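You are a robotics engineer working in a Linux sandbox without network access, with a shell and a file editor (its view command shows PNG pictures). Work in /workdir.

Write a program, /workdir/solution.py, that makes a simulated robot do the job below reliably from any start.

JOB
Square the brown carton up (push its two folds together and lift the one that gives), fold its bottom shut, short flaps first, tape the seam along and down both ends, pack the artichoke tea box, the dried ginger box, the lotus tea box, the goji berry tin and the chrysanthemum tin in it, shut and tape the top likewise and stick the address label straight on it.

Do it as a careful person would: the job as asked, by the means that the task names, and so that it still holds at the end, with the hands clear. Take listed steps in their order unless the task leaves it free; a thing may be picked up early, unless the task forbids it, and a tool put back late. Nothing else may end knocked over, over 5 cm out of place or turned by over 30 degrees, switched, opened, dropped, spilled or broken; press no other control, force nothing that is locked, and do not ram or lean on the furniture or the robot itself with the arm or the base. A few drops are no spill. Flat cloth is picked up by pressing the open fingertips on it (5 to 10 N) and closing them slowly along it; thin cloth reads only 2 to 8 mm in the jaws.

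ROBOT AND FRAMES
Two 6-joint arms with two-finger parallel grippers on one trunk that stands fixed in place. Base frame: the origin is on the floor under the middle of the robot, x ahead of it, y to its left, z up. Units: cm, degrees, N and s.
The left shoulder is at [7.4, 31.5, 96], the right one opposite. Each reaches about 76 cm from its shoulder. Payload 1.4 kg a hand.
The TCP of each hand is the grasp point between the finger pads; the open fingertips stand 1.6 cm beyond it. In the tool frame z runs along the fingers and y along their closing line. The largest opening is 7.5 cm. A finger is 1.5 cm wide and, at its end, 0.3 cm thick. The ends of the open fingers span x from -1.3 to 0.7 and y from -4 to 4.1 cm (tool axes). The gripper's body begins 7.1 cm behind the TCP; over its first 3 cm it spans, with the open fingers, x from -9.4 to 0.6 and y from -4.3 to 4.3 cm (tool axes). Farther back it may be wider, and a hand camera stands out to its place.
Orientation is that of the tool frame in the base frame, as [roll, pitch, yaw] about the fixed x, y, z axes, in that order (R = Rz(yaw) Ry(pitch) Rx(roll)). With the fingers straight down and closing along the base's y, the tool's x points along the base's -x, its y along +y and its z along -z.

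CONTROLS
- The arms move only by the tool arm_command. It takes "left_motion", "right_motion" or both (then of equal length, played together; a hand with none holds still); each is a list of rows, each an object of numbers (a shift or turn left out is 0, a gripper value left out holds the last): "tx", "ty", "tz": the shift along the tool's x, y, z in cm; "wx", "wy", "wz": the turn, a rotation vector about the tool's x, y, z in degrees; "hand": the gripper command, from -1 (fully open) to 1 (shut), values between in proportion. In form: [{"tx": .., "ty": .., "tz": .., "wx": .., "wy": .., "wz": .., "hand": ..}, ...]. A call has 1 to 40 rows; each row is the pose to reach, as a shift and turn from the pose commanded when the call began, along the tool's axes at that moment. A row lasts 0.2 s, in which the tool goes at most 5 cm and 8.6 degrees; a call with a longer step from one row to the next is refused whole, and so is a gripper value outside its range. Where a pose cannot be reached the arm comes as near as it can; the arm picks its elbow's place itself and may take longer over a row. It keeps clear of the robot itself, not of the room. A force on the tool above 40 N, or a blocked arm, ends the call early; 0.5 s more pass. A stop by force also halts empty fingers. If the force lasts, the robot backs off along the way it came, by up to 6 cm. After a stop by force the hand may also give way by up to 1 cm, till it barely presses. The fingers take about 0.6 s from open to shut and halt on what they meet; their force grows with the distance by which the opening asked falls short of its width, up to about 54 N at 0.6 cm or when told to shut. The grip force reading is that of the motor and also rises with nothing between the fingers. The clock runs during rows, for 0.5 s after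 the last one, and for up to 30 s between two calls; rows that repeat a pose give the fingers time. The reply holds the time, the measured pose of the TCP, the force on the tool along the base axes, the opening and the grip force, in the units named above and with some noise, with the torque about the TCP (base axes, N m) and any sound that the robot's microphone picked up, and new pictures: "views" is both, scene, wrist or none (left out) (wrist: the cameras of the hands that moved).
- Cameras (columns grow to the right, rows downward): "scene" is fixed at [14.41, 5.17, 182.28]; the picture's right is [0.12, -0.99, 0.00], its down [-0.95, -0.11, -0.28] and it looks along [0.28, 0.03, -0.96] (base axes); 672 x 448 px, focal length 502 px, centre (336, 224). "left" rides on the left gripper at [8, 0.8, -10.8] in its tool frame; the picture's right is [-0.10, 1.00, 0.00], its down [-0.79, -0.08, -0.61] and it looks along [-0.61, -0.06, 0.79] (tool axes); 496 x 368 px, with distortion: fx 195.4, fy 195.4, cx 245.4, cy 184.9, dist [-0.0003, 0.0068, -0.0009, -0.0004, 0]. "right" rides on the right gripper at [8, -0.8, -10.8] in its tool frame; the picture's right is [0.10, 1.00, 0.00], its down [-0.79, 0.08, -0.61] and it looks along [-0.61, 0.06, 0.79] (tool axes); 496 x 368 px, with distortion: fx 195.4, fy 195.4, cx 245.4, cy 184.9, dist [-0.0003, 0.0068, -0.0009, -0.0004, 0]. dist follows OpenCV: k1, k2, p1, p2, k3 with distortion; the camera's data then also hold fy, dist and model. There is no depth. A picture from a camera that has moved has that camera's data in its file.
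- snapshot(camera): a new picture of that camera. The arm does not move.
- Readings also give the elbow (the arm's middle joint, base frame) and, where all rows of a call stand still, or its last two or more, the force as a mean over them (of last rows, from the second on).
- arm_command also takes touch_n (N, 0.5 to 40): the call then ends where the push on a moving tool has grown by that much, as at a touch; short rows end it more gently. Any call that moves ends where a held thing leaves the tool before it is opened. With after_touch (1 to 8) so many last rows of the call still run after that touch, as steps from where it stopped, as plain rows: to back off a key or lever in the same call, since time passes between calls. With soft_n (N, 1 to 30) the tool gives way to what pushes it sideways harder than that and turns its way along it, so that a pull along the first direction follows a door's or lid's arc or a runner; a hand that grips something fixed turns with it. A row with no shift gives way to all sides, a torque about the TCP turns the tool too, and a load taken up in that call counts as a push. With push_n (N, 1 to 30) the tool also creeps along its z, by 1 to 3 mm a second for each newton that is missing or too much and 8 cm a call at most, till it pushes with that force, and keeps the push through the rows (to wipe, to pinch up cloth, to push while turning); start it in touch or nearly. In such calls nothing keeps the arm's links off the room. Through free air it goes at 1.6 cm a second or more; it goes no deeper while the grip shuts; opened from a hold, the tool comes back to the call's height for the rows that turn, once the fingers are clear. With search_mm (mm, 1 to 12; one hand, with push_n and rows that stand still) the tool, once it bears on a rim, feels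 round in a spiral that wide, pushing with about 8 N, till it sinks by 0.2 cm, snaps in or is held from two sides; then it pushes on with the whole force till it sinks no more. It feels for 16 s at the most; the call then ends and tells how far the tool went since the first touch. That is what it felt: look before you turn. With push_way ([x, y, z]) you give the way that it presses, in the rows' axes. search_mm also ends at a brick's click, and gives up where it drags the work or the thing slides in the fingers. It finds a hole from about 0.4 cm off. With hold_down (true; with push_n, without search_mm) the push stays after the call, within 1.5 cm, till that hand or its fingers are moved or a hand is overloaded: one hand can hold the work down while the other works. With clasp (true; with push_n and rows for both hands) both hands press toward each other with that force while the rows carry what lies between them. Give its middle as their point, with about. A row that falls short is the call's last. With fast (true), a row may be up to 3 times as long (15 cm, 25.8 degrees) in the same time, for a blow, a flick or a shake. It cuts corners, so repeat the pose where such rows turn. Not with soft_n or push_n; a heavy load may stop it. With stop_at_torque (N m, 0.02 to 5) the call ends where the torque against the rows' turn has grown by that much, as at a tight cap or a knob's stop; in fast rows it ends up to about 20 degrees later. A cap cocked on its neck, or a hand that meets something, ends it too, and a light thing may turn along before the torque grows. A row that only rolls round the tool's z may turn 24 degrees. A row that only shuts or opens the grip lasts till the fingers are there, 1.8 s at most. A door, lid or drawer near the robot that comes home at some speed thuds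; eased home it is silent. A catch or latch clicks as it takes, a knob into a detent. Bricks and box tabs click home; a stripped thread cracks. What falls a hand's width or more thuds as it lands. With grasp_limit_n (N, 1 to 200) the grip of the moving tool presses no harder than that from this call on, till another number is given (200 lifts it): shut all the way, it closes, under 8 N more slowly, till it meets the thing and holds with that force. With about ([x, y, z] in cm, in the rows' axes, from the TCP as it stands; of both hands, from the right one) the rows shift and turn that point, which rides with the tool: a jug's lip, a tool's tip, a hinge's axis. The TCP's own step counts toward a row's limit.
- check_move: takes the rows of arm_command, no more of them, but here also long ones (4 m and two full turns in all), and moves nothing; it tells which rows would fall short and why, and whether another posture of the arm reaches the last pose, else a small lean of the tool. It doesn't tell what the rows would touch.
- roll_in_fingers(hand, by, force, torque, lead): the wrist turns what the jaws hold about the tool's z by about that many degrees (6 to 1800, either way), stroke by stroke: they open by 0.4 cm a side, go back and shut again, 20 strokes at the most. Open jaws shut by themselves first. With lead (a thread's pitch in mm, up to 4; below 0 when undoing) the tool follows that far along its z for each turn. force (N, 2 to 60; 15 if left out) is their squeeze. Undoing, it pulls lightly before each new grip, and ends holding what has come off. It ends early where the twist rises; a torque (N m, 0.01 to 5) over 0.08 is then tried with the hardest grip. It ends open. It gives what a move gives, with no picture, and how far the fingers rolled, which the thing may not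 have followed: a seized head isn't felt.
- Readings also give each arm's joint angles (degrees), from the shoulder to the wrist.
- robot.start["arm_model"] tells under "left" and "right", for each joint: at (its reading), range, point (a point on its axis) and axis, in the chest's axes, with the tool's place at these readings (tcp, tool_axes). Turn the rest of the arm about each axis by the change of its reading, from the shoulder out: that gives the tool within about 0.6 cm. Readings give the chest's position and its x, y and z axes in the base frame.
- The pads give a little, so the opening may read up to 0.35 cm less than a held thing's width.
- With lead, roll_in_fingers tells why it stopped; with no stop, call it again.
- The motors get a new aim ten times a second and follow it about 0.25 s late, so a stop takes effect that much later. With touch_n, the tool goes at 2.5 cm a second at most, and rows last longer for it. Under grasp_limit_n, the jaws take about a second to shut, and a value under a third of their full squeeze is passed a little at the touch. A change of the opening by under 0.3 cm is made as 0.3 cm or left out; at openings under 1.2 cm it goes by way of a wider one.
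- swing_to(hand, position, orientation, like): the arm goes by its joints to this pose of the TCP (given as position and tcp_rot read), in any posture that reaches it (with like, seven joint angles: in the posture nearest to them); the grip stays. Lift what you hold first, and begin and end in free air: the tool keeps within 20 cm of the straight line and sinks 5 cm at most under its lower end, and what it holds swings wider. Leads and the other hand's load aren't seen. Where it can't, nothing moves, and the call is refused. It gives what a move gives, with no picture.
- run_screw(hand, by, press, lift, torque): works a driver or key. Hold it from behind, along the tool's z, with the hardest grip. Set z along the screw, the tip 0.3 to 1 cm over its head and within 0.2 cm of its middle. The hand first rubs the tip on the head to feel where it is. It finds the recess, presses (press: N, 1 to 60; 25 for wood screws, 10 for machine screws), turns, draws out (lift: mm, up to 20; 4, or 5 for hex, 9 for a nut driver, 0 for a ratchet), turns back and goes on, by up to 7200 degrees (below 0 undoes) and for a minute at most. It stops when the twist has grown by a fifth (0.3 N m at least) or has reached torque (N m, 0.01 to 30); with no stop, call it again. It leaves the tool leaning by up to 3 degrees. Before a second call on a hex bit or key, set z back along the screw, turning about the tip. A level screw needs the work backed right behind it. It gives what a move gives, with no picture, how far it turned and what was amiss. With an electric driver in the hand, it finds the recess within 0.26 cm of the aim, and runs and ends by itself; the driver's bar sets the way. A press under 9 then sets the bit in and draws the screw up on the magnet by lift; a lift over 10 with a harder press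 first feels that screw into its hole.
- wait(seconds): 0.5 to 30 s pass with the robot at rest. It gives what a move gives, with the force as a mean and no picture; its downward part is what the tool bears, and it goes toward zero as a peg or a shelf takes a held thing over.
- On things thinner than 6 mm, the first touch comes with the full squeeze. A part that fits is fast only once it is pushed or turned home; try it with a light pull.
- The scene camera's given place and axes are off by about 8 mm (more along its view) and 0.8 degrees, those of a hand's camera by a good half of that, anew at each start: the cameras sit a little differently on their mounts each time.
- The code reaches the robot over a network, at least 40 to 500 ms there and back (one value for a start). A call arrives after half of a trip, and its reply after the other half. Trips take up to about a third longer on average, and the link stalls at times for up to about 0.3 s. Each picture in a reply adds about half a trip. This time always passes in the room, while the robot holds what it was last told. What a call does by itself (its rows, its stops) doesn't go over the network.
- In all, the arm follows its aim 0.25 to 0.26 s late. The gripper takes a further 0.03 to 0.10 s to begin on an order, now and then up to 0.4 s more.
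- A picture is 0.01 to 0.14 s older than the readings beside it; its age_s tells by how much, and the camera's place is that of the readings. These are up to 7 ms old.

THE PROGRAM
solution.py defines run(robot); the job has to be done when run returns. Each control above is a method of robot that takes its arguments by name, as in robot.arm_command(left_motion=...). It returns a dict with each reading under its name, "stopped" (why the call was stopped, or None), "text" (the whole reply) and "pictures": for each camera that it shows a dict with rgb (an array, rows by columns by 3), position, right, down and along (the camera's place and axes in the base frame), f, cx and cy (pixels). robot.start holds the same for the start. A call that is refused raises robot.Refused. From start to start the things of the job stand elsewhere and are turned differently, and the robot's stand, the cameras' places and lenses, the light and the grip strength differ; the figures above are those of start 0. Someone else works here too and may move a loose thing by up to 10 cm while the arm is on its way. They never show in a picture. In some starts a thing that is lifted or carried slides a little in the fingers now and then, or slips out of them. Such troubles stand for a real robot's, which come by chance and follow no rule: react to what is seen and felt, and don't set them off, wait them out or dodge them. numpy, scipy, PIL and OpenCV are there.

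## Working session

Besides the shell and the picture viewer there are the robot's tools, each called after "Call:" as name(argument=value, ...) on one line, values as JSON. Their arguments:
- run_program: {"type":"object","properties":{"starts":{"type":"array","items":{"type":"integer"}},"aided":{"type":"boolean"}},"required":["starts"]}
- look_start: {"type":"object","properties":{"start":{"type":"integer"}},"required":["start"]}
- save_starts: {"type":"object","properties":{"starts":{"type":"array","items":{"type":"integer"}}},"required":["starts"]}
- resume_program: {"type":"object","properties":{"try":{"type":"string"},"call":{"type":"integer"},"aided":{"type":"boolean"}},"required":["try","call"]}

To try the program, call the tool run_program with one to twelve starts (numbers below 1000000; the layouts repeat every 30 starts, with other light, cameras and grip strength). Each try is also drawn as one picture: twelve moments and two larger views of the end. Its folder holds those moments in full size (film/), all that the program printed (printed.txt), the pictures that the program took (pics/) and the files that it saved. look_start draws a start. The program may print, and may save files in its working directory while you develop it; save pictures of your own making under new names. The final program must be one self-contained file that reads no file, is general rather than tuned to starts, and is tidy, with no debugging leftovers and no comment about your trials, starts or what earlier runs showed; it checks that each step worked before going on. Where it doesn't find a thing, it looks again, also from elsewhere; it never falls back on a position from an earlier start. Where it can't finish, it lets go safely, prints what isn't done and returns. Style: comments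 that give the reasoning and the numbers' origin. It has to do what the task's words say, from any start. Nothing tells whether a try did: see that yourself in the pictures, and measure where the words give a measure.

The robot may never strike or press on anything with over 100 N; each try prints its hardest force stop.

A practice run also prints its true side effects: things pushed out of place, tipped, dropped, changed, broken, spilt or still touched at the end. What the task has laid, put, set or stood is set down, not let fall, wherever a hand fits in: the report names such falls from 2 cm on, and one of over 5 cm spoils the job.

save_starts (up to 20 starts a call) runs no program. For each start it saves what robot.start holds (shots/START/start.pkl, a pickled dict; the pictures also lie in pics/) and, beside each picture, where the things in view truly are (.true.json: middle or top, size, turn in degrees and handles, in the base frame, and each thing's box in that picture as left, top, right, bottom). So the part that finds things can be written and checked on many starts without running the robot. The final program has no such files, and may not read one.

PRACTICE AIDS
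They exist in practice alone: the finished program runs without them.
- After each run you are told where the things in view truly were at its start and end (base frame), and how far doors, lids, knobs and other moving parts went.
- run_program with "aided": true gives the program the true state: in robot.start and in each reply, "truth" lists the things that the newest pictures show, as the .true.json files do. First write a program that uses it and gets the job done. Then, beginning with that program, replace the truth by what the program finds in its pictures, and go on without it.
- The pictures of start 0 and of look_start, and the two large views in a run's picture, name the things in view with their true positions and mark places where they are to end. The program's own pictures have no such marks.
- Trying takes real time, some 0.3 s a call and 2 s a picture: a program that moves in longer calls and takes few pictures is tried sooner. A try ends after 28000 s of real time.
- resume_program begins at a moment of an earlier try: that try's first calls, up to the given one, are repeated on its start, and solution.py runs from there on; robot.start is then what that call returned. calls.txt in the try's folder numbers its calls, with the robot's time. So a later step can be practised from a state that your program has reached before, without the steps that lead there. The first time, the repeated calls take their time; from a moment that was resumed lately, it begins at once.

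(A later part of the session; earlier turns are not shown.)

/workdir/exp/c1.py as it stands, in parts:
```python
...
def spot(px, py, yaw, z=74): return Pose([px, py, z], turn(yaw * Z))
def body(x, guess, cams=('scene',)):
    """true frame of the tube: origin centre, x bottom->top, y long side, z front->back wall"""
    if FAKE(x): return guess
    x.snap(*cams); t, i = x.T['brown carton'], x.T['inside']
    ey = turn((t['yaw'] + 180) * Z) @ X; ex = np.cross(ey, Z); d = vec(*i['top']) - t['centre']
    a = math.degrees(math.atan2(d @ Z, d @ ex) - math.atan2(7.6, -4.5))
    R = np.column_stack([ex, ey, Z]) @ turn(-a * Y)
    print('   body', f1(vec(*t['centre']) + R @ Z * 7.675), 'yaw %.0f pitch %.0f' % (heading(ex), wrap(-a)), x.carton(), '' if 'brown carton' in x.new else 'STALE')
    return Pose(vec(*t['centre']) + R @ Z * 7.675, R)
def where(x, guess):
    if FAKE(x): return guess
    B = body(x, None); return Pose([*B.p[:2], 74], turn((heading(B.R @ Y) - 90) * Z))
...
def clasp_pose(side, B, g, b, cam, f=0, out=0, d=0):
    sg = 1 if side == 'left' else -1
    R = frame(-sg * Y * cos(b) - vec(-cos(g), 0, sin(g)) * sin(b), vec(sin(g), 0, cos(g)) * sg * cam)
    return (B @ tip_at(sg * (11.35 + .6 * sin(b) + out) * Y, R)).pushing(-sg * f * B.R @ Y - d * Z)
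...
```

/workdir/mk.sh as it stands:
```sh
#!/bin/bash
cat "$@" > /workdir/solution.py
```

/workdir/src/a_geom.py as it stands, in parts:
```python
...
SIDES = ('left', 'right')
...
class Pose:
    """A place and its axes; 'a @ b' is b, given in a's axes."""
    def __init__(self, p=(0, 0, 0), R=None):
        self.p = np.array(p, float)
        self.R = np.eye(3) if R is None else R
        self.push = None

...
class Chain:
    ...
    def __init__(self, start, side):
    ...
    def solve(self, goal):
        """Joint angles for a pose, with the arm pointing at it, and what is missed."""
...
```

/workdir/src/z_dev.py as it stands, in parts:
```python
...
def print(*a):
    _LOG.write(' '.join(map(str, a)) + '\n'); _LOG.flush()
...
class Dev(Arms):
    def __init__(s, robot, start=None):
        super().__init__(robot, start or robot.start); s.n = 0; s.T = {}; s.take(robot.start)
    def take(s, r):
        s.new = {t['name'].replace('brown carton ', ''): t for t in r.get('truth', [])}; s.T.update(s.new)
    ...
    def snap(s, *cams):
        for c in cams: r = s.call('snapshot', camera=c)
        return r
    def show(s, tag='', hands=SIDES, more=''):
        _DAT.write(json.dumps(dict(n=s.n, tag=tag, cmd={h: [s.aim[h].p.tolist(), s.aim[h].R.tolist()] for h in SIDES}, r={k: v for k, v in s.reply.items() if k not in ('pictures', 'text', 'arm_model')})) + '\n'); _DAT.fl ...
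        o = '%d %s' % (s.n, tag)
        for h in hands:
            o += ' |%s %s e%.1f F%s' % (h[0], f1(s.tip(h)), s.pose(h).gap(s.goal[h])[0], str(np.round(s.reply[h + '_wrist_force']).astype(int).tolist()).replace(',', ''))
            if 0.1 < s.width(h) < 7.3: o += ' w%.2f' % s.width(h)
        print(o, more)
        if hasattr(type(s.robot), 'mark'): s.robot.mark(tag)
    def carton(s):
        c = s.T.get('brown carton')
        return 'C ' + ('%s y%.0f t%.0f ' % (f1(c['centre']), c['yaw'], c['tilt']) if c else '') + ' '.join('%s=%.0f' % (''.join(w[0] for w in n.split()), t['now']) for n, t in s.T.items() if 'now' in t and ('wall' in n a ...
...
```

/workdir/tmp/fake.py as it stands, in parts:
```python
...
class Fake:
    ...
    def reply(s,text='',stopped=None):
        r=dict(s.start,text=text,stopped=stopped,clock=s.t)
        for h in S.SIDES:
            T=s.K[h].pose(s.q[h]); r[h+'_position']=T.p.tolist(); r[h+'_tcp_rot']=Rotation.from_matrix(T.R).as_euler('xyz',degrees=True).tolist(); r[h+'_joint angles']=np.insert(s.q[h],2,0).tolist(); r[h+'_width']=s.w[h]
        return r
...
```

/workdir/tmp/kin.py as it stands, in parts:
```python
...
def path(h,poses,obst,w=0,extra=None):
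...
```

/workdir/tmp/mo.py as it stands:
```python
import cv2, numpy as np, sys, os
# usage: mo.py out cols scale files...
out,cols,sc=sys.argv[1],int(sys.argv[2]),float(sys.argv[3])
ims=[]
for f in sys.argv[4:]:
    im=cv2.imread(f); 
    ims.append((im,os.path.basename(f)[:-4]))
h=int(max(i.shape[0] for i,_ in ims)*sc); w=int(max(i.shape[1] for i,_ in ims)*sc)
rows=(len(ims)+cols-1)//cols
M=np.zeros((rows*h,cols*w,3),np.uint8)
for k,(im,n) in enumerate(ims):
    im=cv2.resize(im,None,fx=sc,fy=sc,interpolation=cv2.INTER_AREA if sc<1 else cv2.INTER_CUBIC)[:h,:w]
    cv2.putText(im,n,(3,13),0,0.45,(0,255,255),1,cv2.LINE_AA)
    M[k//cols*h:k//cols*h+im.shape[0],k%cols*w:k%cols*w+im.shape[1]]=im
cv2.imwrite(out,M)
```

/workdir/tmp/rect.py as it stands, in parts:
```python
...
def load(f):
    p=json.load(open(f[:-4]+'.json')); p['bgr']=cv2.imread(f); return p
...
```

Call:
run_program(starts=[29,89,119], aided=true)

```text
start 29: the program ran to its end; ended at 94 s after 61 calls; force stops 0; side effects: none; picture: runs/014_start29/film.png
truly, at the start (base frame, cm): brown carton middle [46.8, 1.0, 74.2], turned -90.0 degrees; artichoke tea box middle [65.0, 31.5, 76.8], turned -90.0 degrees; brown carton inside top [42.3, 1.0, 81.8], turned -90.0 degrees; dried ginger box middle [57.6, 31.5, 76.8], turned -90.0 degrees; lotus tea box middle [50.2, 31.5, 76.8], turned -90.0 degrees; goji berry tin middle [62.8, 20.7, 76.8], turned -90.0 degrees; chrysanthemum tin middle [52.8, 20.7, 76.8], turned -90.0 degrees; address label middle [57.7, -31.5, 81.5], turned -90.0 degrees; brown carton right bottom flap middle [38.3, -17.5, 74.4], turned to -0.0 degrees (shut 90.0, open 0.0); brown carton back bottom flap middle [37.9, -14.0, 75.1], turned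 to 0.0 degrees (shut 90.0, open 0.0); label feeder middle [60.3, -31.5, 77.7], turned -90.0 degrees; red tape gun middle [39.3, 29.0, 76.9], turned -90.0 degrees; brown carton back wall middle [46.8, -14.0, 75.1], turned to 178.0 degrees (shut 90.0, open 0.0); water cooler cool paddle middle [64.3, 59.5, 80.1], turned to -0.0 degrees (shut 0.0, open 22.0); water cooler cold paddle middle [64.3, 70.5, 80.1], turned to -0.0 degrees (shut 0.0, open 22.0); brown carton back top flap middle [55.7, -14.0, 75.1], turned to 0.0 degrees (shut 90.0, open 0.0)
truly, at the end (base frame, cm): brown carton middle [47.8, -0.4, 74.2], turned -97.0 degrees; artichoke tea box middle [65.0, 31.5, 76.8], turned -90.0 degrees; brown carton inside top [43.4, 0.1, 81.8], turned -97.0 degrees; dried ginger box middle [57.6, 31.5, 76.8], turned -90.0 degrees; lotus tea box middle [50.2, 31.5, 76.8], turned -90.0 degrees; goji berry tin middle [62.8, 20.7, 76.8], turned -90.0 degrees; chrysanthemum tin middle [52.8, 20.7, 76.8], turned -90.0 degrees; address label middle [57.7, -31.5, 81.5], turned -90.0 degrees; red tape gun middle [39.3, 29.0, 76.9], turned -90.0 degrees; brown carton right bottom flap middle [37.5, -15.2, 80.1], turned to -0.0 degrees (shut 90.0, open 0.0); brown carton back bottom flap middle [37.9, -8.7, 86.2], turned to 0.0 degrees (shut 90.0, open 0.0); brown carton right wall middle [45.9, -16.2, 80.1], turned to 50.8 degrees (shut 90.0, open 0.0); brown carton back wall middle [46.7, -9.8, 86.2], turned to 129.2 degrees (shut 90.0, open 0.0); herb order board middle [57.8, 26.5, 74.4], turned -90.0 degrees; brown carton right top flap middle [54.4, -17.1, 80.1], turned to -0.0 degrees (shut 90.0, open 0.0); label feeder middle [60.3, -31.5, 77.7], turned -90.0 degrees
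truly, parts that move: brown carton right bottom flap turns from 90 (shut) to 0 (open) degrees: -0 at the start, -0 to -0 on the way, -0 at the end; brown carton back bottom flap turns from 90 (shut) to 0 (open) degrees: 0 at the start, 0 to 0 on the way, 0 at the end; brown carton back wall turns from 90 (shut) to 0 (open) degrees: 178 at the start, 45 to 178 on the way, 129.2 at the end; water cooler cool paddle turns from 0 (shut) to 22 (open) degrees: -0 at the start, -0 to -0 on the way, -0 at the end; water cooler cold paddle turns from 0 (shut) to 22 (open) degrees: -0 at the start, -0 to -0 on the way, -0 at the end; brown carton back top flap turns from 90 (shut) to 0 (open) degrees: 0 at the start, 0 to 0 on the way, 0 at the end; brown carton left bottom flap turns from 90 (shut) to 0 (open) degrees: 0 at the start, 0 to 0 on the way, 0 at the end; brown carton left wall turns from 90 (shut) to 0 (open) degrees: 2 at the start, 2 to 135 on the way, 50.8 at the end

start 89: the program ran to its end; ended at 124 s after 62 calls; force stops 0; side effects: none; picture: runs/014_start89/film.png
truly, at the start (base frame, cm): brown carton middle [46.8, 1.0, 74.2], turned -90.0 degrees; artichoke tea box middle [65.0, 31.5, 76.8], turned -90.0 degrees; brown carton inside top [42.3, 1.0, 81.8], turned -90.0 degrees; dried ginger box middle [57.6, 31.5, 76.8], turned -90.0 degrees; lotus tea box middle [50.2, 31.5, 76.8], turned -90.0 degrees; goji berry tin middle [62.8, 20.7, 76.8], turned -90.0 degrees; chrysanthemum tin middle [52.8, 20.7, 76.8], turned -90.0 degrees; address label middle [57.7, -31.5, 81.5], turned -90.0 degrees; brown carton front bottom flap middle [37.9, 1.0, 74.2], turned to 0.0 degrees (shut 90.0, open 0.0); brown carton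 left bottom flap middle [38.3, 4.5, 74.8], turned to 0.0 degrees (shut 90.0, open 0.0); brown carton back bottom flap middle [37.9, -14.0, 75.1], turned to 0.0 degrees (shut 90.0, open 0.0); brown carton left wall middle [46.8, 4.5, 74.8], turned to 2.0 degrees (shut 90.0, open 0.0); brown carton back wall middle [46.8, -14.0, 75.1], turned to 178.0 degrees (shut 90.0, open 0.0); red tape gun middle [39.3, 29.0, 76.9], turned -90.0 degrees; brown carton left top flap middle [55.3, 4.5, 74.8], turned to 0.0 degrees (shut 90.0, open 0.0); brown carton front top flap middle [55.7, 1.0, 74.2], turned to 0.0 degrees (shut 90.0, open 0.0)
truly, at the end (base frame, cm): brown carton middle [44.2, -12.7, 74.2], turned -115.0 degrees; artichoke tea box middle [65.0, 31.5, 76.8], turned -90.0 degrees; dried ginger box middle [57.6, 31.5, 76.8], turned -90.0 degrees; lotus tea box middle [50.2, 31.5, 76.8], turned -90.0 degrees; goji berry tin middle [62.8, 20.7, 76.8], turned -90.0 degrees; chrysanthemum tin middle [52.8, 20.7, 76.8], turned -90.0 degrees; address label middle [57.7, -31.5, 81.5], turned -90.0 degrees; brown carton right wall middle [39.5, -22.5, 81.9], turned to 92.1 degrees (shut 90.0, open 0.0); brown carton right bottom flap middle [31.8, -18.9, 81.8], turned to 0.8 degrees (shut 90.0, open 0.0); brown carton right top flap middle [47.2, -26.2, 81.9], turned to -0.0 degrees (shut 90.0, open 0.0); red tape gun middle [39.3, 29.0, 76.9], turned -90.0 degrees; brown carton back wall middle [44.4, -12.2, 89.5], turned to 87.9 degrees (shut 90.0, open 0.0); brown carton back bottom flap middle [36.4, -8.4, 89.4], turned to 1.5 degrees (shut 90.0, open 0.0); brown carton back top flap middle [52.4, -16.0, 89.5], turned to 0.0 degrees (shut 90.0, open 0.0); label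 feeder middle [60.3, -31.5, 77.7], turned -90.0 degrees; brown carton front bottom flap middle [36.1, -8.9, 74.2], turned to 0.1 degrees (shut 90.0, open 0.0)
truly, parts that move: brown carton front bottom flap turns from 90 (shut) to 0 (open) degrees: 0 at the start, 0 to 0.1 on the way, 0.1 at the end; brown carton left bottom flap turns from 90 (shut) to 0 (open) degrees: 0 at the start, 0 to 0 on the way, -0 at the end; brown carton back bottom flap turns from 90 (shut) to 0 (open) degrees: 0 at the start, 0 to 4.4 on the way, 1.5 at the end; brown carton left wall turns from 90 (shut) to 0 (open) degrees: 2 at the start, 2 to 135 on the way, 92.1 at the end; brown carton back wall turns from 90 (shut) to 0 (open) degrees: 178 at the start, 45 to 178 on the way, 87.9 at the end; brown carton left top flap turns from 90 (shut) to 0 (open) degrees: 0 at the start, 0 to 1.9 on the way, 1.3 at the end; brown carton front top flap turns from 90 (shut) to 0 (open) degrees: 0 at the start, 0 to 0 on the way, 0 at the end; brown carton back top flap turns from 90 (shut) to 0 (open) degrees: 0 at the start, 0 to 0 on the way, 0 at the end

start 119: the program ran to its end; ended at 11 s after 6 calls; force stops 0; side effects: none; picture: runs/014_start119/film.png
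truly, at the start (base frame, cm): artichoke tea box middle [65.0, 31.5, 76.8], turned -90.0 degrees; brown carton inside top [42.3, 1.0, 81.8], turned -90.0 degrees; dried ginger box middle [57.6, 31.5, 76.8], turned -90.0 degrees; lotus tea box middle [50.2, 31.5, 76.8], turned -90.0 degrees; goji berry tin middle [62.8, 20.7, 76.8], turned -90.0 degrees; chrysanthemum tin middle [52.8, 20.7, 76.8], turned -90.0 degrees; address label middle [57.7, -31.5, 81.5], turned -90.0 degrees; red tape gun middle [39.3, 29.0, 76.9], turned -90.0 degrees; brown carton left bottom flap middle [38.3, 4.5, 74.8], turned to 0.0 degrees (shut 90.0, open 0.0); brown carton right bottom flap middle [38.3, -17.5, 74.4], turned to -0.0 degrees (shut 90.0, open 0.0); brown carton front bottom flap middle [37.9, 1.0, 74.2], turned to 0.0 degrees (shut 90.0, open 0.0); brown carton left wall middle [46.8, 4.5, 74.8], turned to 2.0 degrees (shut 90.0, open 0.0); brown carton back bottom flap middle [37.9, -14.0, 75.1], turned to 0.0 degrees (shut 90.0, open 0.0); herb order board middle [57.8, 26.5, 74.4], turned -90.0 degrees; label feeder middle [60.3, -31.5, 77.7], turned -90.0 degrees; brown carton back wall middle [46.8, -14.0, 75.1], turned to 178.0 degrees (shut 90.0, open 0.0)
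truly, at the end (base frame, cm): artichoke tea box middle [65.0, 31.5, 76.8], turned -90.0 degrees; brown carton inside top [38.0, -1.5, 81.8], turned -93.0 degrees; dried ginger box middle [57.6, 31.5, 76.8], turned -90.0 degrees; lotus tea box middle [50.2, 31.5, 76.8], turned -90.0 degrees; goji berry tin middle [62.8, 20.7, 76.8], turned -90.0 degrees; chrysanthemum tin middle [52.8, 20.7, 76.8], turned -90.0 degrees; address label middle [57.7, -31.5, 81.5], turned -90.0 degrees; brown carton left wall middle [42.7, 1.7, 74.8], turned to 2.0 degrees (shut 90.0, open 0.0); brown carton right bottom flap middle [33.0, -19.8, 74.4], turned to -0.0 degrees (shut 90.0, open 0.0); brown carton right wall middle [41.4, -20.3, 74.4], turned to 2.0 degrees (shut 90.0, open 0.0); brown carton left bottom flap middle [34.2, 2.2, 74.8], turned to 0.0 degrees (shut 90.0, open 0.0); brown carton back wall middle [41.6, -16.8, 75.1], turned to 178.0 degrees (shut 90.0, open 0.0); brown carton back bottom flap middle [32.8, -16.3, 75.1], turned to 0.0 degrees (shut 90.0, open 0.0); brown carton left top flap middle [51.1, 1.3, 74.8], turned to 0.0 degrees (shut 90.0, open 0.0); brown carton front bottom flap middle [33.6, -1.3, 74.2], turned to 0.0 degrees (shut 90.0, open 0.0); brown carton front top flap middle [51.3, -2.3, 74.2], turned to 0.0 degrees (shut 90.0, open 0.0)
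truly, parts that move: brown carton left bottom flap turns from 90 (shut) to 0 (open) degrees: 0 at the start, 0 to 0 on the way, 0 at the end; brown carton right bottom flap turns from 90 (shut) to 0 (open) degrees: -0 at the start, -0 to -0 on the way, -0 at the end; brown carton front bottom flap turns from 90 (shut) to 0 (open) degrees: 0 at the start, 0 to 0 on the way, 0 at the end; brown carton left wall turns from 90 (shut) to 0 (open) degrees: 2 at the start, 2 to 2 on the way, 2 at the end; brown carton back bottom flap turns from 90 (shut) to 0 (open) degrees: 0 at the start, 0 to 0 on the way, 0 at the end; brown carton back wall turns from 90 (shut) to 0 (open) degrees: 178 at the start, 178 to 178 on the way, 178 at the end; brown carton left top flap turns from 90 (shut) to 0 (open) degrees: 0 at the start, 0 to 0 on the way, 0 at the end; brown carton back top flap turns from 90 (shut) to 0 (open) degrees: 0 at the start, 0 to 0 on the way, 0 at the end
```

```bash
cd /workdir; for s in 29 89; do echo == $s; cut -c1-200 runs/014_start$s/log.txt | head -42; done; tail -5 runs/014_start119/log.txt
```

```text
== 29
   body (41.9 -1.9 81.9) yaw -4 pitch 1 C (41.8 -1.9 74.2) y-94 t0 bw=178 lw=2 
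9 touch |l (42.5 8.6 74.1) e0.7 F[-2 5 1] |r (40.0 -28.2 74.8) e0.5 F[1 -6 0] w1.06 (-0.1 10.6 0.1) (-0.1 -26.3 0.8)
10 f10 |l (42.5 8.5 74.1) e0.2 F[1 10 3] |r (40.3 -27.9 76.9) e0.3 F[-1 -10 0] w1.01 th 2 span 0.42
11 f14 |l (42.5 8.3 74.2) e0.3 F[2 13 1] |r (40.2 -27.7 77.0) e0.4 F[0 -15 1] w0.99 th 10 span 0.81
12 th20 |l (42.5 8.4 74.1) e0.2 F[-4 11 3] |r (40.1 -27.5 78.6) e0.9 F[-4 -9 1] w1.01 th 14 dl (-0.0 -0.2 0.1) dr (0.1 -0.2 -0.8)
13 th35 |l (42.5 8.6 74.1) e0.1 F[3 7 1] |r (40.5 -26.0 82.0) e1.1 F[0 -9 0] w1.06 th 31 dl (0.0 -0.1 0.1) dr (0.4 -0.5 -0.9)
14 th55 |l (42.5 8.6 74.1) e0.1 F[5 6 0] |r (40.7 -22.4 86.1) e0.8 F[0 -7 4] w1.08 th 54 dl (0.0 -0.0 0.1) dr (0.4 -0.5 -0.5)
15 th75 |l (42.5 8.6 74.1) e0.0 F[-3 6 3] |r (41.0 -16.9 88.7) e0.3 F[4 -3 3] w1.08 th 78 dl (-0.0 -0.0 0.0) dr (0.2 0.2 -0.0)
16 th90 |l (42.5 8.6 74.1) e0.1 F[1 4 0] |r (40.9 -12.5 89.1) e0.8 F[-7 -4 1] w1.10 th 96 dl (0.0 -0.0 0.1) dr (-0.1 0.8 -0.2)
17 shift |l (42.6 1.6 74.2) e0.8 F[-5 6 3] |r (39.1 -18.6 89.1) e0.6 F[3 -1 3] w1.10 dl (0.1 -0.8 0.1) dr (0.0 0.6 -0.2) C (40.8 -8.9 74.3) y-99 t1 bw=83 lw=97 ltf=2
18 th100 |l (42.9 2.4 74.2) e0.2 F[4 0 -2] |r (39.2 -17.4 88.7) e0.8 F[0 -4 6] w1.10 C (40.8 -9.1 74.4) y-99 t1 bw=77 lw=103 ltf=2
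21 th112 |r (39.4 -13.9 87.6) e0.9 F[-2 0 3] w1.10 dr (-0.5 -0.4 -0.6) C (40.8 -9.1 74.2) y-99 t0 bw=64 lw=116 ltf=2
22 th125 |r (39.9 -11.2 85.9) e1.0 F[-3 -2 2] w1.10 dr (-0.5 -0.6 -0.7) C (40.8 -9.1 74.2) y-99 t0 bw=51 lw=129 ltf=2
23 th140 |r (40.9 -8.9 84.7) e1.3 F[-2 -4 9] w1.10 dr (0.1 -1.1 0.7) C (41.0 -7.9 74.2) y-98 t0 bw=45 lw=135 ltf=1
25 back |r (39.2 -19.1 89.1) e0.3 F[3 1 1] w1.10 C (41.0 -8.0 74.2) y-98 t0 bw=88 ltf=1 rw=92
26 free |r (38.2 -23.1 92.9) e0.4 F[-1 0 -2] w1.10 C (41.0 -8.0 74.2) y-98 t0 bw=99 ltf=1 rw=81
   body (41.0 -8.0 81.9) yaw -8 pitch 0 C (41.0 -8.0 74.2) y-98 t0 bw=99 ltf=1 rw=81 
30 rest C (41.0 -8.0 74.2) y-98 t0 bw=99 ltf=1 rw=81
33 near |l (44.8 3.5 85.7) e0.6 F[-3 2 3] w2.99 |r (42.2 -19.6 87.0) e1.3 F[-1 -3 2] w3.01 
34 clasp |l (44.7 3.3 85.8) e0.1 F[1 4 -2] w2.99 |r (42.1 -19.5 87.1) e1.4 F[2 -4 1] w3.01 C (41.2 -8.0 74.2) y-98 t0 bw=88 lw=92 ltf=1 rw=92
35 air |l (39.1 4.6 92.0) e2.0 F[-2 0 0] w2.99 |r (36.1 -15.1 91.7) e2.1 F[-4 1 -1] w2.99 
   body (41.2 -8.1 81.9) yaw -9 pitch 0 C (41.2 -8.1 74.2) y-99 t0 bw=99 lw=81 ltf=1 rw=81 
38 down |l (39.4 5.2 90.0) e1.3 F[0 0 0] |r (36.0 -15.8 89.9) e1.5 F[0 0 0] C (41.2 -8.1 74.2) y-99 t0 bw=99 lw=81 ltf=1 rw=81
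39 arc |l (46.4 4.1 84.6) e1.0 F[1 0 -1] |r (42.5 -17.1 85.0) e1.3 F[-4 1 0] 
   body (47.4 -0.2 81.9) yaw -4 pitch 1 C (47.3 -0.2 74.2) y-94 t0 bw=139 lw=41 ltf=1 rw=41 
41 swing |l (49.5 1.3 85.1) e1.4 F[-8 2 1] |r (39.8 -17.1 85.5) e1.9 F[5 0 0] 
   body (47.9 -0.4 81.9) yaw -7 pitch 0 C (47.8 -0.4 74.2) y-97 t0 bw=129 lw=51 ltf=1 rw=51 
45 short20 |l (48.5 8.7 96.3) e0.8 F[-4 2 -2] |r (46.6 -9.5 96.4) e0.6 F[6 2 2] C (47.8 -0.4 74.2) y-97 t0 bw=129 lw=51 ltf=1 rw=51
46 short60 |l (48.2 6.7 93.6) e1.0 F[-8 3 -3] |r (46.7 -7.3 93.7) e0.8 F[1 0 1] C (47.8 -0.4 74.2) y-97 t0 bw=129 lw=51 ltf=1 rw=51
47 short100 |l (48.2 6.4 90.3) e1.3 F[2 -1 2] |r (46.7 -7.2 90.2) e1.3 F[1 0 1] C (47.8 -0.4 74.2) y-97 t0 bw=129 lw=51 ltf=1 rw=51
48 short140 |l (48.6 8.0 87.3) e1.1 F[0 -1 0] |r (46.3 -8.8 86.5) e1.6 F[8 3 1] C (47.8 -0.4 74.2) y-97 t0 bw=129 lw=51 ltf=1 rw=51
   body (47.9 -0.4 81.9) yaw -7 pitch 0 C (47.8 -0.4 74.2) y-97 t0 bw=129 lw=51 ltf=1 rw=51 
50 off |l (48.7 6.6 99.9) e0.3 F[-6 2 -3] |r (47.0 -7.4 99.8) e0.2 F[-5 -1 -3] 
   body (47.9 -0.4 81.9) yaw -7 pitch 0 C (47.8 -0.4 74.2) y-97 t0 bw=129 lw=51 ltf=1 rw=51 
   >> 52  right hand out of reach, approached as far as the arm can: row 8 (row 8: joint 4 at its end (1 is at the shoulder); short by 0.8 cm and 7.0 degrees)
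   >> 53  right hand out of reach, approached as far as the arm can: row 1 (row 1: joint 4 at its end (1 is at the shoulder); short by 2.9 cm and 3.0 degrees)
   >> 54  right hand out of reach, approached as far as the arm can: row 2 (row 2: joint 4 at its end (1 is at the shoulder); short by 1.0 cm and 1.0 degrees)
54 long20 |l (45.2 8.3 100.2) e9.5 F[-3 2 -2] |r (49.1 -11.3 100.4) e0.0 F[-1 0 0] C (47.8 -0.4 74.2) y-97 t0 bw=129 lw=51 ltf=1 rw=51
   >> 55  right hand out of reach, approached as far as the arm can: row 5 (row 5: joint 4 at its end (1 is at the shoulder); short by 1.2 cm and 1.0 degrees)
55 long60 |l (45.5 8.2 99.6) e9.7 F[-2 1 0] |r (50.2 -7.5 98.0) e0.0 F[1 0 2] C (47.8 -0.4 74.2) y-97 t0 bw=129 lw=51 ltf=1 rw=51
56 long90 |l (45.4 8.1 96.9) e9.5 F[-3 1 0] |r (51.7 -1.7 89.4) e2.9 F[6 1 0] C (47.8 -0.4 74.2) y-97 t0 bw=129 lw=51 ltf=1 rw=51
   body (47.9 -0.4 81.9) yaw -7 pitch 0 C (47.8 -0.4 74.2) y-97 t0 bw=129 lw=51 ltf=1 rw=51 
== 89
   body (42.4 -1.7 81.9) yaw -3 pitch 1 C (42.3 -1.7 74.2) y-93 t0 lw=2 bw=178 
9 touch |l (42.9 9.1 74.1) e0.5 F[-5 5 2] |r (41.0 -27.8 74.7) e0.6 F[1 -6 0] w1.07 (-0.0 10.8 0.1) (-0.0 -26.1 0.7)
10 f10 |l (42.9 8.9 74.1) e0.2 F[-1 10 1] |r (41.3 -27.5 76.8) e0.3 F[0 -10 0] w1.03 th 6 span 0.49
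11 f14 |l (42.8 8.8 74.2) e0.3 F[0 14 1] |r (41.3 -27.3 77.1) e0.5 F[-1 -14 1] w1.00 th 11 span 0.83
12 th20 |l (42.9 8.9 74.1) e0.2 F[5 10 -2] |r (41.3 -27.1 78.5) e0.9 F[0 -10 0] w1.03 th 15 dl (0.0 -0.2 0.0) dr (0.3 -0.2 -0.8)
13 th35 |l (42.9 9.0 74.1) e0.1 F[2 6 1] |r (41.4 -25.7 81.9) e1.1 F[0 -7 -1] w1.05 th 31 dl (-0.0 -0.1 -0.0) dr (0.3 -0.6 -0.9)
14 th55 |l (42.9 9.1 74.1) e0.0 F[3 4 2] |r (41.6 -22.0 86.0) e0.7 F[-4 -6 4] w1.07 th 53 dl (0.0 0.0 0.0) dr (0.3 -0.6 -0.4)
15 th75 |l (42.9 9.1 74.1) e0.0 F[5 6 0] |r (41.8 -16.5 88.7) e0.4 F[-1 -2 3] w1.09 th 78 dl (0.0 0.0 0.0) dr (0.3 0.2 0.1)
16 th90 |l (42.9 9.1 74.1) e0.1 F[1 4 1] |r (41.7 -12.2 89.1) e0.6 F[-1 -3 3] w1.10 th 95 dl (0.0 0.0 -0.0) dr (-0.1 0.6 -0.1)
17 shift |l (42.8 1.8 74.2) e0.8 F[-2 5 0] |r (39.0 -18.4 89.0) e0.6 F[-2 -1 3] w1.10 dl (0.1 -0.8 0.1) dr (-0.1 0.6 -0.2) C (41.0 -8.7 74.3) y-99 t1 lw=97 bw=83 ltf=2
18 th100 |l (43.0 2.5 74.2) e0.2 F[-1 2 -1] |r (39.2 -17.1 88.6) e0.8 F[-3 -2 8] w1.12 C (40.9 -9.1 74.4) y-99 t1 lw=105 bw=75 ltf=2
21 th112 |r (39.6 -13.7 87.5) e0.7 F[0 -1 3] w1.10 dr (-0.4 -0.4 -0.6) C (40.9 -9.1 74.2) y-99 t0 lw=117 bw=63 ltf=1
22 th125 |r (39.9 -11.0 85.7) e1.1 F[-1 -2 2] w1.10 dr (-0.5 -0.6 -0.8) C (40.9 -9.1 74.2) y-99 t0 lw=130 bw=50 ltf=1
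23 th135 |r (40.5 -9.7 84.8) e1.2 F[-2 -4 5] w1.10 dr (-0.1 -1.2 -0.0) C (41.0 -8.7 74.2) y-99 t0 lw=135 bw=45 ltf=1
26 back |r (39.3 -18.8 89.1) e0.3 F[4 1 1] w1.10 C (41.0 -8.7 74.2) y-98 t0 bw=84 ltf=1 rw=96
27 free |r (38.3 -22.9 92.8) e0.4 F[-1 1 -2] w1.10 C (41.0 -8.7 74.2) y-98 t0 bw=88 ltf=1 rw=92
   body (41.0 -8.7 81.9) yaw -8 pitch 0 C (41.0 -8.7 74.2) y-98 t0 lw=92 bw=88 ltf=1 rw=92 
31 rest C (41.0 -8.7 74.2) y-98 t0 lw=92 bw=88 ltf=1 rw=92
34 near |l (42.7 3.0 84.8) e0.5 F[-2 2 2] w3.00 |r (39.2 -20.0 85.0) e0.3 F[-2 -2 2] w3.00 
35 clasp |l (42.5 2.9 84.9) e0.2 F[-2 4 1] w3.00 |r (39.4 -19.9 85.3) e0.5 F[0 -4 4] w3.00 C (41.3 -9.1 74.2) y-100 t0 lw=94 bw=86 ltf=1 rw=94
36 air |l (39.3 4.6 92.7) e2.0 F[-3 0 1] w3.00 |r (36.3 -15.2 92.4) e2.0 F[-3 0 -1] w3.00 
   body (41.4 -9.2 81.9) yaw -10 pitch 0 C (41.4 -9.2 74.2) y-100 t0 lw=92 bw=88 ltf=1 rw=92 
39 down |l (39.5 5.1 90.9) e1.3 F[0 0 1] |r (36.2 -15.9 90.6) e1.3 F[0 0 0] C (41.4 -9.2 74.2) y-100 t0 lw=92 bw=88 ltf=1 rw=92
40 arc |l (45.8 4.6 86.3) e0.7 F[-6 2 0] |r (42.7 -15.9 89.7) e3.8 F[-2 0 9] 
   body (41.7 -9.3 81.9) yaw -9 pitch 0 C (41.7 -9.3 74.2) y-99 t0 lw=103 bw=77 ltf=1 rw=103 
42 swing |l (49.4 2.7 86.5) e0.3 F[-2 3 -1] |r (39.6 -16.4 88.5) e2.9 F[0 -1 3] 
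   body (42.2 -11.7 81.6) yaw -26 pitch -15 C (44.0 -12.6 74.2) y-116 t0 lw=92 bw=88 ltf=1 rw=92 
46 short20 |l (45.8 -3.4 96.2) e0.8 F[0 1 1] |r (37.8 -20.1 96.4) e0.4 F[3 0 1] C (44.0 -12.6 74.2) y-116 t0 lw=92 bw=88 ltf=1 rw=92
47 short60 |l (44.8 -5.3 93.6) e0.9 F[-3 3 -2] |r (38.7 -18.0 93.8) e0.8 F[1 0 -1] C (44.0 -12.6 74.2) y-116 t0 lw=92 bw=88 ltf=1 rw=92
48 short100 |l (44.8 -5.4 90.2) e1.3 F[4 -2 2] |r (38.8 -17.8 90.1) e1.4 F[2 1 0] C (44.0 -12.6 74.2) y-116 t0 lw=92 bw=88 ltf=1 rw=92
49 short135 |l (45.4 -4.5 90.0) e2.5 F[0 0 9] |r (39.1 -17.4 89.5) e1.9 F[1 2 11] C (44.0 -12.6 74.2) y-116 t0 lw=95 bw=85 ltf=1 rw=95
   body (42.2 -11.7 81.6) yaw -26 pitch -15 C (44.0 -12.6 74.2) y-116 t0 lw=95 bw=85 ltf=1 rw=95 
   >> 51  left hand out of reach, approached as far as the arm can: row 7 (row 7: the arm can't take that pose from this posture; short by 0.8 cm and 0.0 degree
51 off |l (45.0 -5.8 97.1) e0.0 F[-2 1 1] |r (39.2 -17.9 97.4) e2.2 F[-3 0 -3] 
   body (42.3 -11.7 81.6) yaw -26 pitch -15 C (44.1 -12.6 74.2) y-116 t0 lw=92 bw=88 ltf=1 rw=92 
55 long20 |l (36.6 -8.1 95.8) e1.2 F[-3 4 -1] |r (46.3 -14.1 93.5) e3.7 F[-3 -1 -1] C (44.1 -12.6 74.2) y-116 t0 lw=92 bw=88 ltf=1 rw=92
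56 long60 |l (37.6 -8.4 91.9) e3.2 F[0 0 2] |r (45.0 -13.8 90.9) e3.6 F[-1 -1 -1] C (44.1 -12.6 74.2) y-116 t0 lw=92 bw=88 ltf=1 rw=92
57 long90 |l (37.6 -8.9 90.4) e2.8 F[-2 3 2] |r (46.0 -13.6 90.0) e2.4 F[1 0 2] C (44.1 -12.7 74.2) y-115 t0 bbf=4 lw=92 bw=88 ltf=1 rw=92
   body (42.2 -11.8 81.6) yaw -25 pitch -15 C (44.1 -12.7 74.2) y-115 t0 bbf=4 lw=92 bw=88 ltf=1 rw=92 
59 off |l (35.8 -8.3 98.7) e0.5 F[2 -3 0] |r (48.8 -14.5 97.4) e1.7 F[-7 1 -2] 
   body (42.3 -11.8 81.6) yaw -25 pitch -16 C (44.2 -12.7 74.2) y-115 t0 bbf=2 lw=92 bw=88 ltf=1 rw=92 
  File "solution.py", line 323, in body
    x.snap(*cams); t, i = x.T['brown carton'], x.T['inside']
                          ~~~^^^^^^^^^^^^^^^^
KeyError: 'brown carton'
```

```bash
cd /workdir; ls runs/014_start89/film; sed -n 30,42p runs/014_start89/calls.txt | cut -c1-100; python3 -c "
from PIL import Image; print(Image.open('runs/014_start89/film.png').size, Image.open('runs/014_start89/film/'+sorted(__import__('os').listdir('runs/014_start89/film'))[0]).size)"; ls runs/014_start89/pics | grep png
```

```text
00_0s.png
01_12s.png
02_26s.png
03_38s.png
04_52s.png
05_69s.png
06_78s.png
07_91s.png
08_98s.png
09_104s.png
10_118s.png
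11_124s.png
30 59.9 s snapshot
31 64.0 s wait
32 68.9 s arm_command
33 70.5 s arm_command
34 71.9 s arm_command
35 73.2 s arm_command
36 77.4 s arm_command
37 77.8 s snapshot
38 79.3 s arm_command
39 80.9 s arm_command
40 84.4 s arm_command
41 84.8 s snapshot
42 88.5 s arm_command
(1280, 1000) (640, 400)
000_left.png
000_right.png
000_scene.png
008_scene.png
030_scene.png
037_left.png
038_scene.png
047_scene.png
052_scene.png
056_scene.png
063_scene.png
065_scene.png
072_scene.png
074_scene.png
076_scene.png
```

```bash
cd /workdir; r=runs/014_start89; python3 tmp/mo.py tmp/a.png 2 0.9 $r/film/04_52s.png $r/film/05_69s.png $r/film/06_78s.png $r/pics/047_scene.png
```

```text
(no output)
```

View /workdir/tmp/a.png

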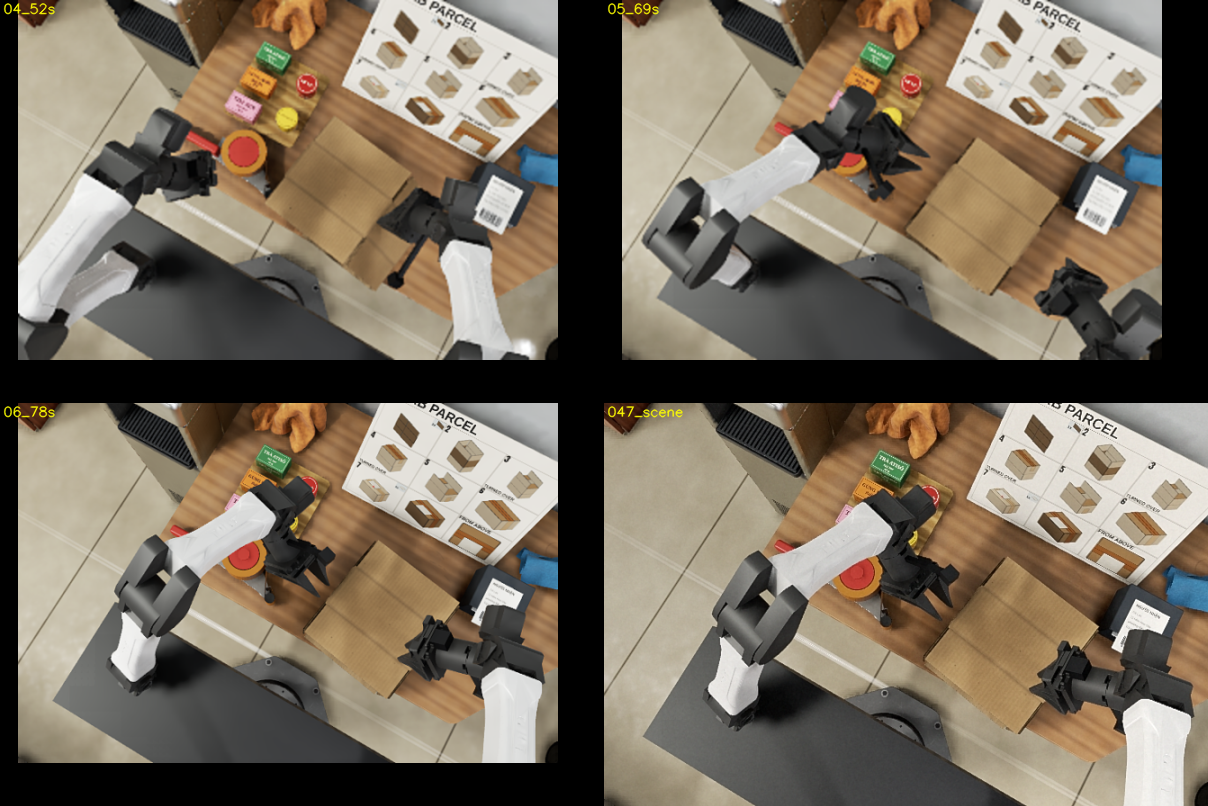

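```bash
cd /workdir
python3 - <<'EOF'
s=open('src/z_dev.py').read()
s=s.replace('''        super().__init__(robot, start or robot.start); s.n = 0; s.T = {}; s.take(robot.start)
''','''        res = globals().get('RESUME')
        super().__init__(robot, res['start'] if res else robot.start); s.n = 0; s.T = {}; s.take(robot.start)
        if res:
            s.n = res['n']
            for h in SIDES:
                s.aim[h] = Pose(res['cmd'][h][0], np.array(res['cmd'][h][1]))
                if res.get('load', {}).get(h): s.load[h] = tuple(map(np.array, res['load'][h]))
                if hasattr(type(robot), 'mark'): robot.q[h] = s.chain[h].solve(s.aim[h])[0]; s.goal[h] = s.aim[h]; s.reply = robot.reply()
    def move(s, **kw):
        r = super().move(**kw)
        _DAT.write(json.dumps(dict(n=s.n, cmd={h: [s.aim[h].p.tolist(), s.aim[h].R.tolist()] for h in SIDES}, load={h: s.load[h] and [np.array(v).tolist() for v in s.load[h]] for h in SIDES})) + '\\n'); _DAT.flush()
        return r
''')
open('src/z_dev.py','w').write(s)
EOF
cat > tmp/res.py <<'EOF'
import sys,json,pickle,re,os,numpy as np
run,call=sys.argv[1],int(sys.argv[2])
D=[json.loads(l) for l in open('/workdir/runs/%s/dat.jsonl'%run)]; d=[d for d in D if d['n']<=call][-1]; ld=[d for d in D if d['n']<=call and 'load' in d]
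n=int(re.search(r'start(\d+)',run).group(1)); n=n if os.path.exists('/workdir/shots/%d'%n) else n%30
s=pickle.load(open('/workdir/shots/%d/start.pkl'%n,'rb'))
print('RESUME =',repr(json.loads(json.dumps(dict(n=call,cmd=d['cmd'],load=ld[-1]['load'] if ld else {},start={k:s[k] for k in('arm_model','chest position')}),default=lambda a:a.tolist()))))
print('aims from call',d['n'],file=sys.stderr)
EOF
python3 - <<'EOF'
s=open('/workdir/exp/c1.py').read()
s=s.replace("x.snap(*cams); t, i = x.T['brown carton'], x.T['inside']","x.snap(*cams)\n    for c in ('left', 'right'):\n        if 'brown carton' not in x.new or 'inside' not in x.new: x.snap(c)\n    t, i = x.T['brown carton'], x.T['inside']")
s=s.replace("'' if 'brown carton' in x.new else 'STALE'","'' if 'brown carton' in x.new and 'inside' in x.new else 'STALE'")
open('/workdir/exp/c1.py','w').write(s)
EOF
python3 tmp/res.py 014_start89 34 > tmp/r.py
cat > exp/e11.py <<'EOF'
def main(robot):
    x = Dev(robot); K = spot(41.2, -9, -9.5)
    def both(z, G, dx=0, **kw): return {s: clasp_pose(s, K @ Pose([dx, 0, z]), g, b, cam, **kw) for s, (g, b, cam) in G.items()}
    for G, z, w, f in ((dict(left=(35, 52, -1), right=(47, 52, 1)), 11, 3, 5), (dict(left=(35, 52, -1), right=(47, 52, 1)), 9, 3, 10),
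                       (dict(left=(60, 40, -1), right=(65, 38, 1)), 9, 3, 5), (dict(left=(60, 40, -1), right=(65, 38, 1)), 9, 0, 5)):
        print('TRY', G, z, w, f)
        x.move(**both(z, G, out=2), opening=dict(left=w, right=w)); x.move(**both(z, G, out=-.3), speed=5); x.move(**both(z, G, f=f), speed=5); x.show('clasp', more=x.carton())
        for dz in (1, 2, 3): x.move(**both(z + dz, G, f=f), speed=5); x.show('up%d' % dz, more=x.carton()[:30])
        x.call('wait', seconds=2); x.show('wait', more=x.carton()[:30]); x.snap('scene')
        x.move(**both(z - .3, G, f=f), speed=5); x.show('down', more=x.carton()[:30]); x.move(**both(z, G, out=2), speed=5); K = where(x, K)
EOF
./mk.sh src/a_geom.py src/b_move.py src/z_dev.py tmp/r.py exp/c1.py exp/e11.py; python3 tmp/fake.py 89
```

```text
== 89 t=46 calls 40aims from call 34
```

Call:
resume_program(try="014_start89", call=34, aided=true)

```text
start 89: the program ran to its end; ended at 137 s after 50 calls; force stops 0; side effects: none; picture: runs/015_start89/film.png
truly, at the start (base frame, cm): brown carton middle [46.8, 1.0, 74.2], turned -90.0 degrees; artichoke tea box middle [65.0, 31.5, 76.8], turned -90.0 degrees; brown carton inside top [42.3, 1.0, 81.8], turned -90.0 degrees; dried ginger box middle [57.6, 31.5, 76.8], turned -90.0 degrees; lotus tea box middle [50.2, 31.5, 76.8], turned -90.0 degrees; goji berry tin middle [62.8, 20.7, 76.8], turned -90.0 degrees; chrysanthemum tin middle [52.8, 20.7, 76.8], turned -90.0 degrees; address label middle [57.7, -31.5, 81.5], turned -90.0 degrees; brown carton front bottom flap middle [37.9, 1.0, 74.2], turned to 0.0 degrees (shut 90.0, open 0.0); brown carton left bottom flap middle [38.3, 4.5, 74.8], turned to 0.0 degrees (shut 90.0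, open 0.0); brown carton back bottom flap middle [37.9, -14.0, 75.1], turned to 0.0 degrees (shut 90.0, open 0.0); brown carton left wall middle [46.8, 4.5, 74.8], turned to 2.0 degrees (shut 90.0, open 0.0); brown carton back wall middle [46.8, -14.0, 75.1], turned to 178.0 degrees (shut 90.0, open 0.0); red tape gun middle [39.3, 29.0, 76.9], turned -90.0 degrees; brown carton left top flap middle [55.3, 4.5, 74.8], turned to 0.0 degrees (shut 90.0, open 0.0); brown carton front top flap middle [55.7, 1.0, 74.2], turned to 0.0 degrees (shut 90.0, open 0.0)
truly, at the end (base frame, cm): brown carton middle [41.1, -11.5, 74.2], turned -105.0 degrees; artichoke tea box middle [65.0, 31.5, 76.8], turned -90.0 degrees; dried ginger box middle [57.6, 31.5, 76.8], turned -90.0 degrees; lotus tea box middle [50.2, 31.5, 76.8], turned -90.0 degrees; goji berry tin middle [62.8, 20.7, 76.8], turned -90.0 degrees; address label middle [57.7, -31.5, 81.5], turned -90.0 degrees; brown carton left wall middle [44.1, -0.4, 81.9], turned to 92.5 degrees (shut 90.0, open 0.0); brown carton right wall middle [38.4, -22.0, 81.9], turned to 92.5 degrees (shut 90.0, open 0.0); brown carton left top flap middle [52.3, -2.6, 81.9], turned to 1.3 degrees (shut 90.0, open 0.0); brown carton right top flap middle [46.6, -24.2, 81.9], turned to -0.0 degrees (shut 90.0, open 0.0); brown carton right bottom flap middle [30.2, -19.8, 81.8], turned to 1.4 degrees (shut 90.0, open 0.0); brown carton left bottom flap middle [35.9, 1.8, 81.9], turned to -0.0 degrees (shut 90.0, open 0.0); brown carton back wall middle [41.3, -10.9, 89.5], turned to 87.5 degrees (shut 90.0, open 0.0); brown carton back top flap middle [49.9, -13.1, 89.5], turned to 0.0 degrees (shut 90.0, open 0.0); brown carton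 back bottom flap middle [32.7, -8.6, 89.5], turned to 0.4 degrees (shut 90.0, open 0.0); brown carton front top flap middle [49.7, -13.8, 74.3], turned to 1.2 degrees (shut 90.0, open 0.0)
truly, parts that move: brown carton front bottom flap turns from 90 (shut) to 0 (open) degrees: 0 at the start, 0 to 0.1 on the way, 0.1 at the end; brown carton left bottom flap turns from 90 (shut) to 0 (open) degrees: 0 at the start, 0 to 0 on the way, -0 at the end; brown carton back bottom flap turns from 90 (shut) to 0 (open) degrees: 0 at the start, 0 to 0.4 on the way, 0.4 at the end; brown carton left wall turns from 90 (shut) to 0 (open) degrees: 2 at the start, 2 to 135 on the way, 92.5 at the end; brown carton back wall turns from 90 (shut) to 0 (open) degrees: 178 at the start, 45 to 178 on the way, 87.5 at the end; brown carton left top flap turns from 90 (shut) to 0 (open) degrees: 0 at the start, 0 to 1.9 on the way, 1.3 at the end; brown carton front top flap turns from 90 (shut) to 0 (open) degrees: 0 at the start, 0 to 1.2 on the way, 1.2 at the end; brown carton back top flap turns from 90 (shut) to 0 (open) degrees: 0 at the start, 0 to 0 on the way, 0 at the end
```

```bash
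cd /workdir; cut -c1-170 runs/015_start89/log.txt
```

```text
TRY {'left': (35, 52, -1), 'right': (47, 52, 1)} 11 3 5
37 clasp |l (42.9 2.5 85.0) e0.3 F[1 4 1] w3.00 |r (39.1 -20.3 85.1) e0.4 F[0 -4 2] w3.00 C (41.6 -9.4 74.2) y-101 t0 lw=94 ltf=1 bw=86
38 up1 |l (42.9 2.5 85.7) e0.4 F[3 3 -4] w3.00 |r (39.2 -20.2 86.3) e0.5 F[0 -5 -2] w3.00 C (41.6 -9.4 74.2) y-101 t0 lw
39 up2 |l (42.9 2.5 86.8) e0.4 F[1 5 -2] w3.00 |r (39.2 -20.2 87.2) e0.5 F[-1 -3 -2] w3.00 C (41.6 -9.5 74.2) y-101 t0 lw
40 up3 |l (42.9 2.5 87.7) e0.4 F[1 3 -3] w3.00 |r (39.2 -20.2 88.2) e0.5 F[0 -4 -1] w3.00 C (41.6 -9.5 74.2) y-101 t0 lw
41 wait |l (42.9 2.5 87.7) e0.4 F[0 5 -1] w3.00 |r (39.2 -20.2 88.2) e0.5 F[-1 -4 -1] w3.00 C (41.6 -9.5 74.2) y-101 t0 lw
43 down |l (43.1 2.7 84.6) e0.1 F[0 4 1] w3.00 |r (40.3 -20.0 86.2) e1.9 F[-1 -4 2] w3.00 C (41.9 -9.5 74.2) y-102 t0 lw
   body (41.9 -9.5 81.9) yaw -12 pitch 0 C (41.9 -9.5 74.2) y-102 t0 lw=92 ltf=1 bw=88 rw=92 rbf=1 
TRY {'left': (35, 52, -1), 'right': (47, 52, 1)} 9 3 10
48 clasp |l (41.9 -0.3 83.8) e3.3 F[-3 3 1] w3.00 |r (39.6 -17.4 84.9) e3.9 F[2 -2 -3] w3.00 C (41.7 -10.6 79.3) y-108 t28 lw=135 ltf=1 bw=45 rw=135 rbf=2
49 up1 |l (41.9 -0.3 84.5) e3.3 F[2 1 -3] w3.00 |r (39.7 -17.3 86.1) e4.1 F[0 -1 -3] w3.00 C (41.4 -10.6 79.3) y-106 t28 
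50 up2 |l (42.0 -0.4 85.7) e3.3 F[1 1 -2] w3.00 |r (39.7 -17.3 87.2) e4.1 F[-1 -1 -2] w3.00 C (41.4 -10.7 79.5) y-106 t29 
51 up3 |l (41.9 -0.3 86.7) e3.3 F[2 1 -4] w3.00 |r (39.6 -17.3 88.2) e4.1 F[3 0 -3] w3.00 C (41.3 -10.9 79.7) y-106 t30 
52 wait |l (41.9 -0.3 86.7) e3.3 F[1 0 -1] w3.00 |r (39.6 -17.2 88.2) e4.1 F[0 -1 -1] w3.00 C (41.3 -10.9 79.7) y-106 t30 
54 down |l (41.8 -0.2 83.5) e3.3 F[1 2 2] w2.99 |r (40.0 -17.4 85.2) e4.2 F[-5 -3 4] w3.00 C (41.4 -10.5 79.1) y-106 t27 
   body (42.4 -11.6 81.8) yaw -15 pitch 10 C (41.2 -11.3 74.2) y-105 t0 lw=98 ltf=1 bw=82 ftf=1 rw=98 rbf=2 STALE
TRY {'left': (60, 40, -1), 'right': (65, 38, 1)} 9 3 5
61 clasp |l (45.2 -0.6 83.1) e0.4 F[-3 5 2] w3.00 |r (39.5 -22.6 83.2) e0.4 F[-4 -2 0] w3.00 C (41.2 -11.3 74.2) y-104 t0 lw=92 ltf=1 bw=88 ftf=1 rw=92 rbf=2
62 up1 |l (45.0 -0.6 83.5) e0.7 F[-2 3 -1] w3.00 |r (39.3 -22.5 84.1) e0.4 F[-2 -2 -2] w3.00 C (41.2 -11.3 74.2) y-104 t0 l
63 up2 |l (45.0 -0.6 84.7) e0.6 F[2 4 -2] w3.00 |r (39.3 -22.5 85.1) e0.4 F[-2 -2 -2] w3.00 C (41.2 -11.4 74.2) y-104 t0 l
64 up3 |l (45.0 -0.5 85.6) e0.6 F[-1 3 -1] w3.00 |r (39.4 -22.5 86.1) e0.4 F[0 -3 -2] w3.00 C (41.2 -11.4 74.2) y-104 t0 l
65 wait |l (45.0 -0.5 85.6) e0.6 F[1 3 -2] w3.00 |r (39.4 -22.5 86.1) e0.4 F[0 -3 -2] w3.00 C (41.2 -11.4 74.2) y-104 t0 l
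67 down |l (45.2 -0.6 83.0) e0.5 F[1 4 1] w3.00 |r (39.6 -22.6 83.1) e0.6 F[-1 -4 3] w3.00 C (41.2 -11.4 74.2) y-105 t0 l
   body (42.4 -11.7 81.8) yaw -15 pitch 10 C (41.2 -11.4 74.2) y-105 t0 lw=93 ltf=1 bw=87 ftf=1 rw=93 rbf=2 STALE
TRY {'left': (60, 40, -1), 'right': (65, 38, 1)} 9 0 5
74 clasp |l (45.2 -0.7 82.9) e0.4 F[0 5 0] |r (39.4 -22.6 83.2) e0.5 F[-1 -2 -2] C (41.2 -11.4 74.2) y-105 t0 lw=92 ltf=1 bw=88 ftf=1 rw=92 rbf=2
75 up1 |l (45.2 -0.7 83.7) e0.5 F[2 3 -1] |r (39.3 -22.6 84.1) e0.4 F[-1 -3 -2] C (41.2 -11.4 74.2) y-105 t0 l
76 up2 |l (45.1 -0.6 84.6) e0.5 F[2 3 -1] |r (39.3 -22.6 85.0) e0.5 F[-1 -2 -2] C (41.1 -11.5 74.2) y-105 t0 l
77 up3 |l (45.1 -0.6 85.7) e0.5 F[1 5 -2] |r (39.4 -22.6 86.1) e0.5 F[3 -5 -2] C (41.1 -11.5 74.2) y-105 t0 l
78 wait |l (45.1 -0.6 85.7) e0.5 F[1 4 -1] |r (39.4 -22.6 86.1) e0.5 F[0 -3 -1] C (41.1 -11.5 74.2) y-105 t0 l
80 down |l (45.3 -0.7 83.1) e0.5 F[-1 4 2] |r (39.6 -22.6 83.2) e0.6 F[-2 -5 2] C (41.1 -11.5 74.2) y-105 t0 l
   body (42.4 -11.8 81.8) yaw -15 pitch 10 C (41.1 -11.5 74.2) y-105 t0 lw=92 ltf=1 bw=88 ftf=1 rw=92 rbf=1 STALE
```

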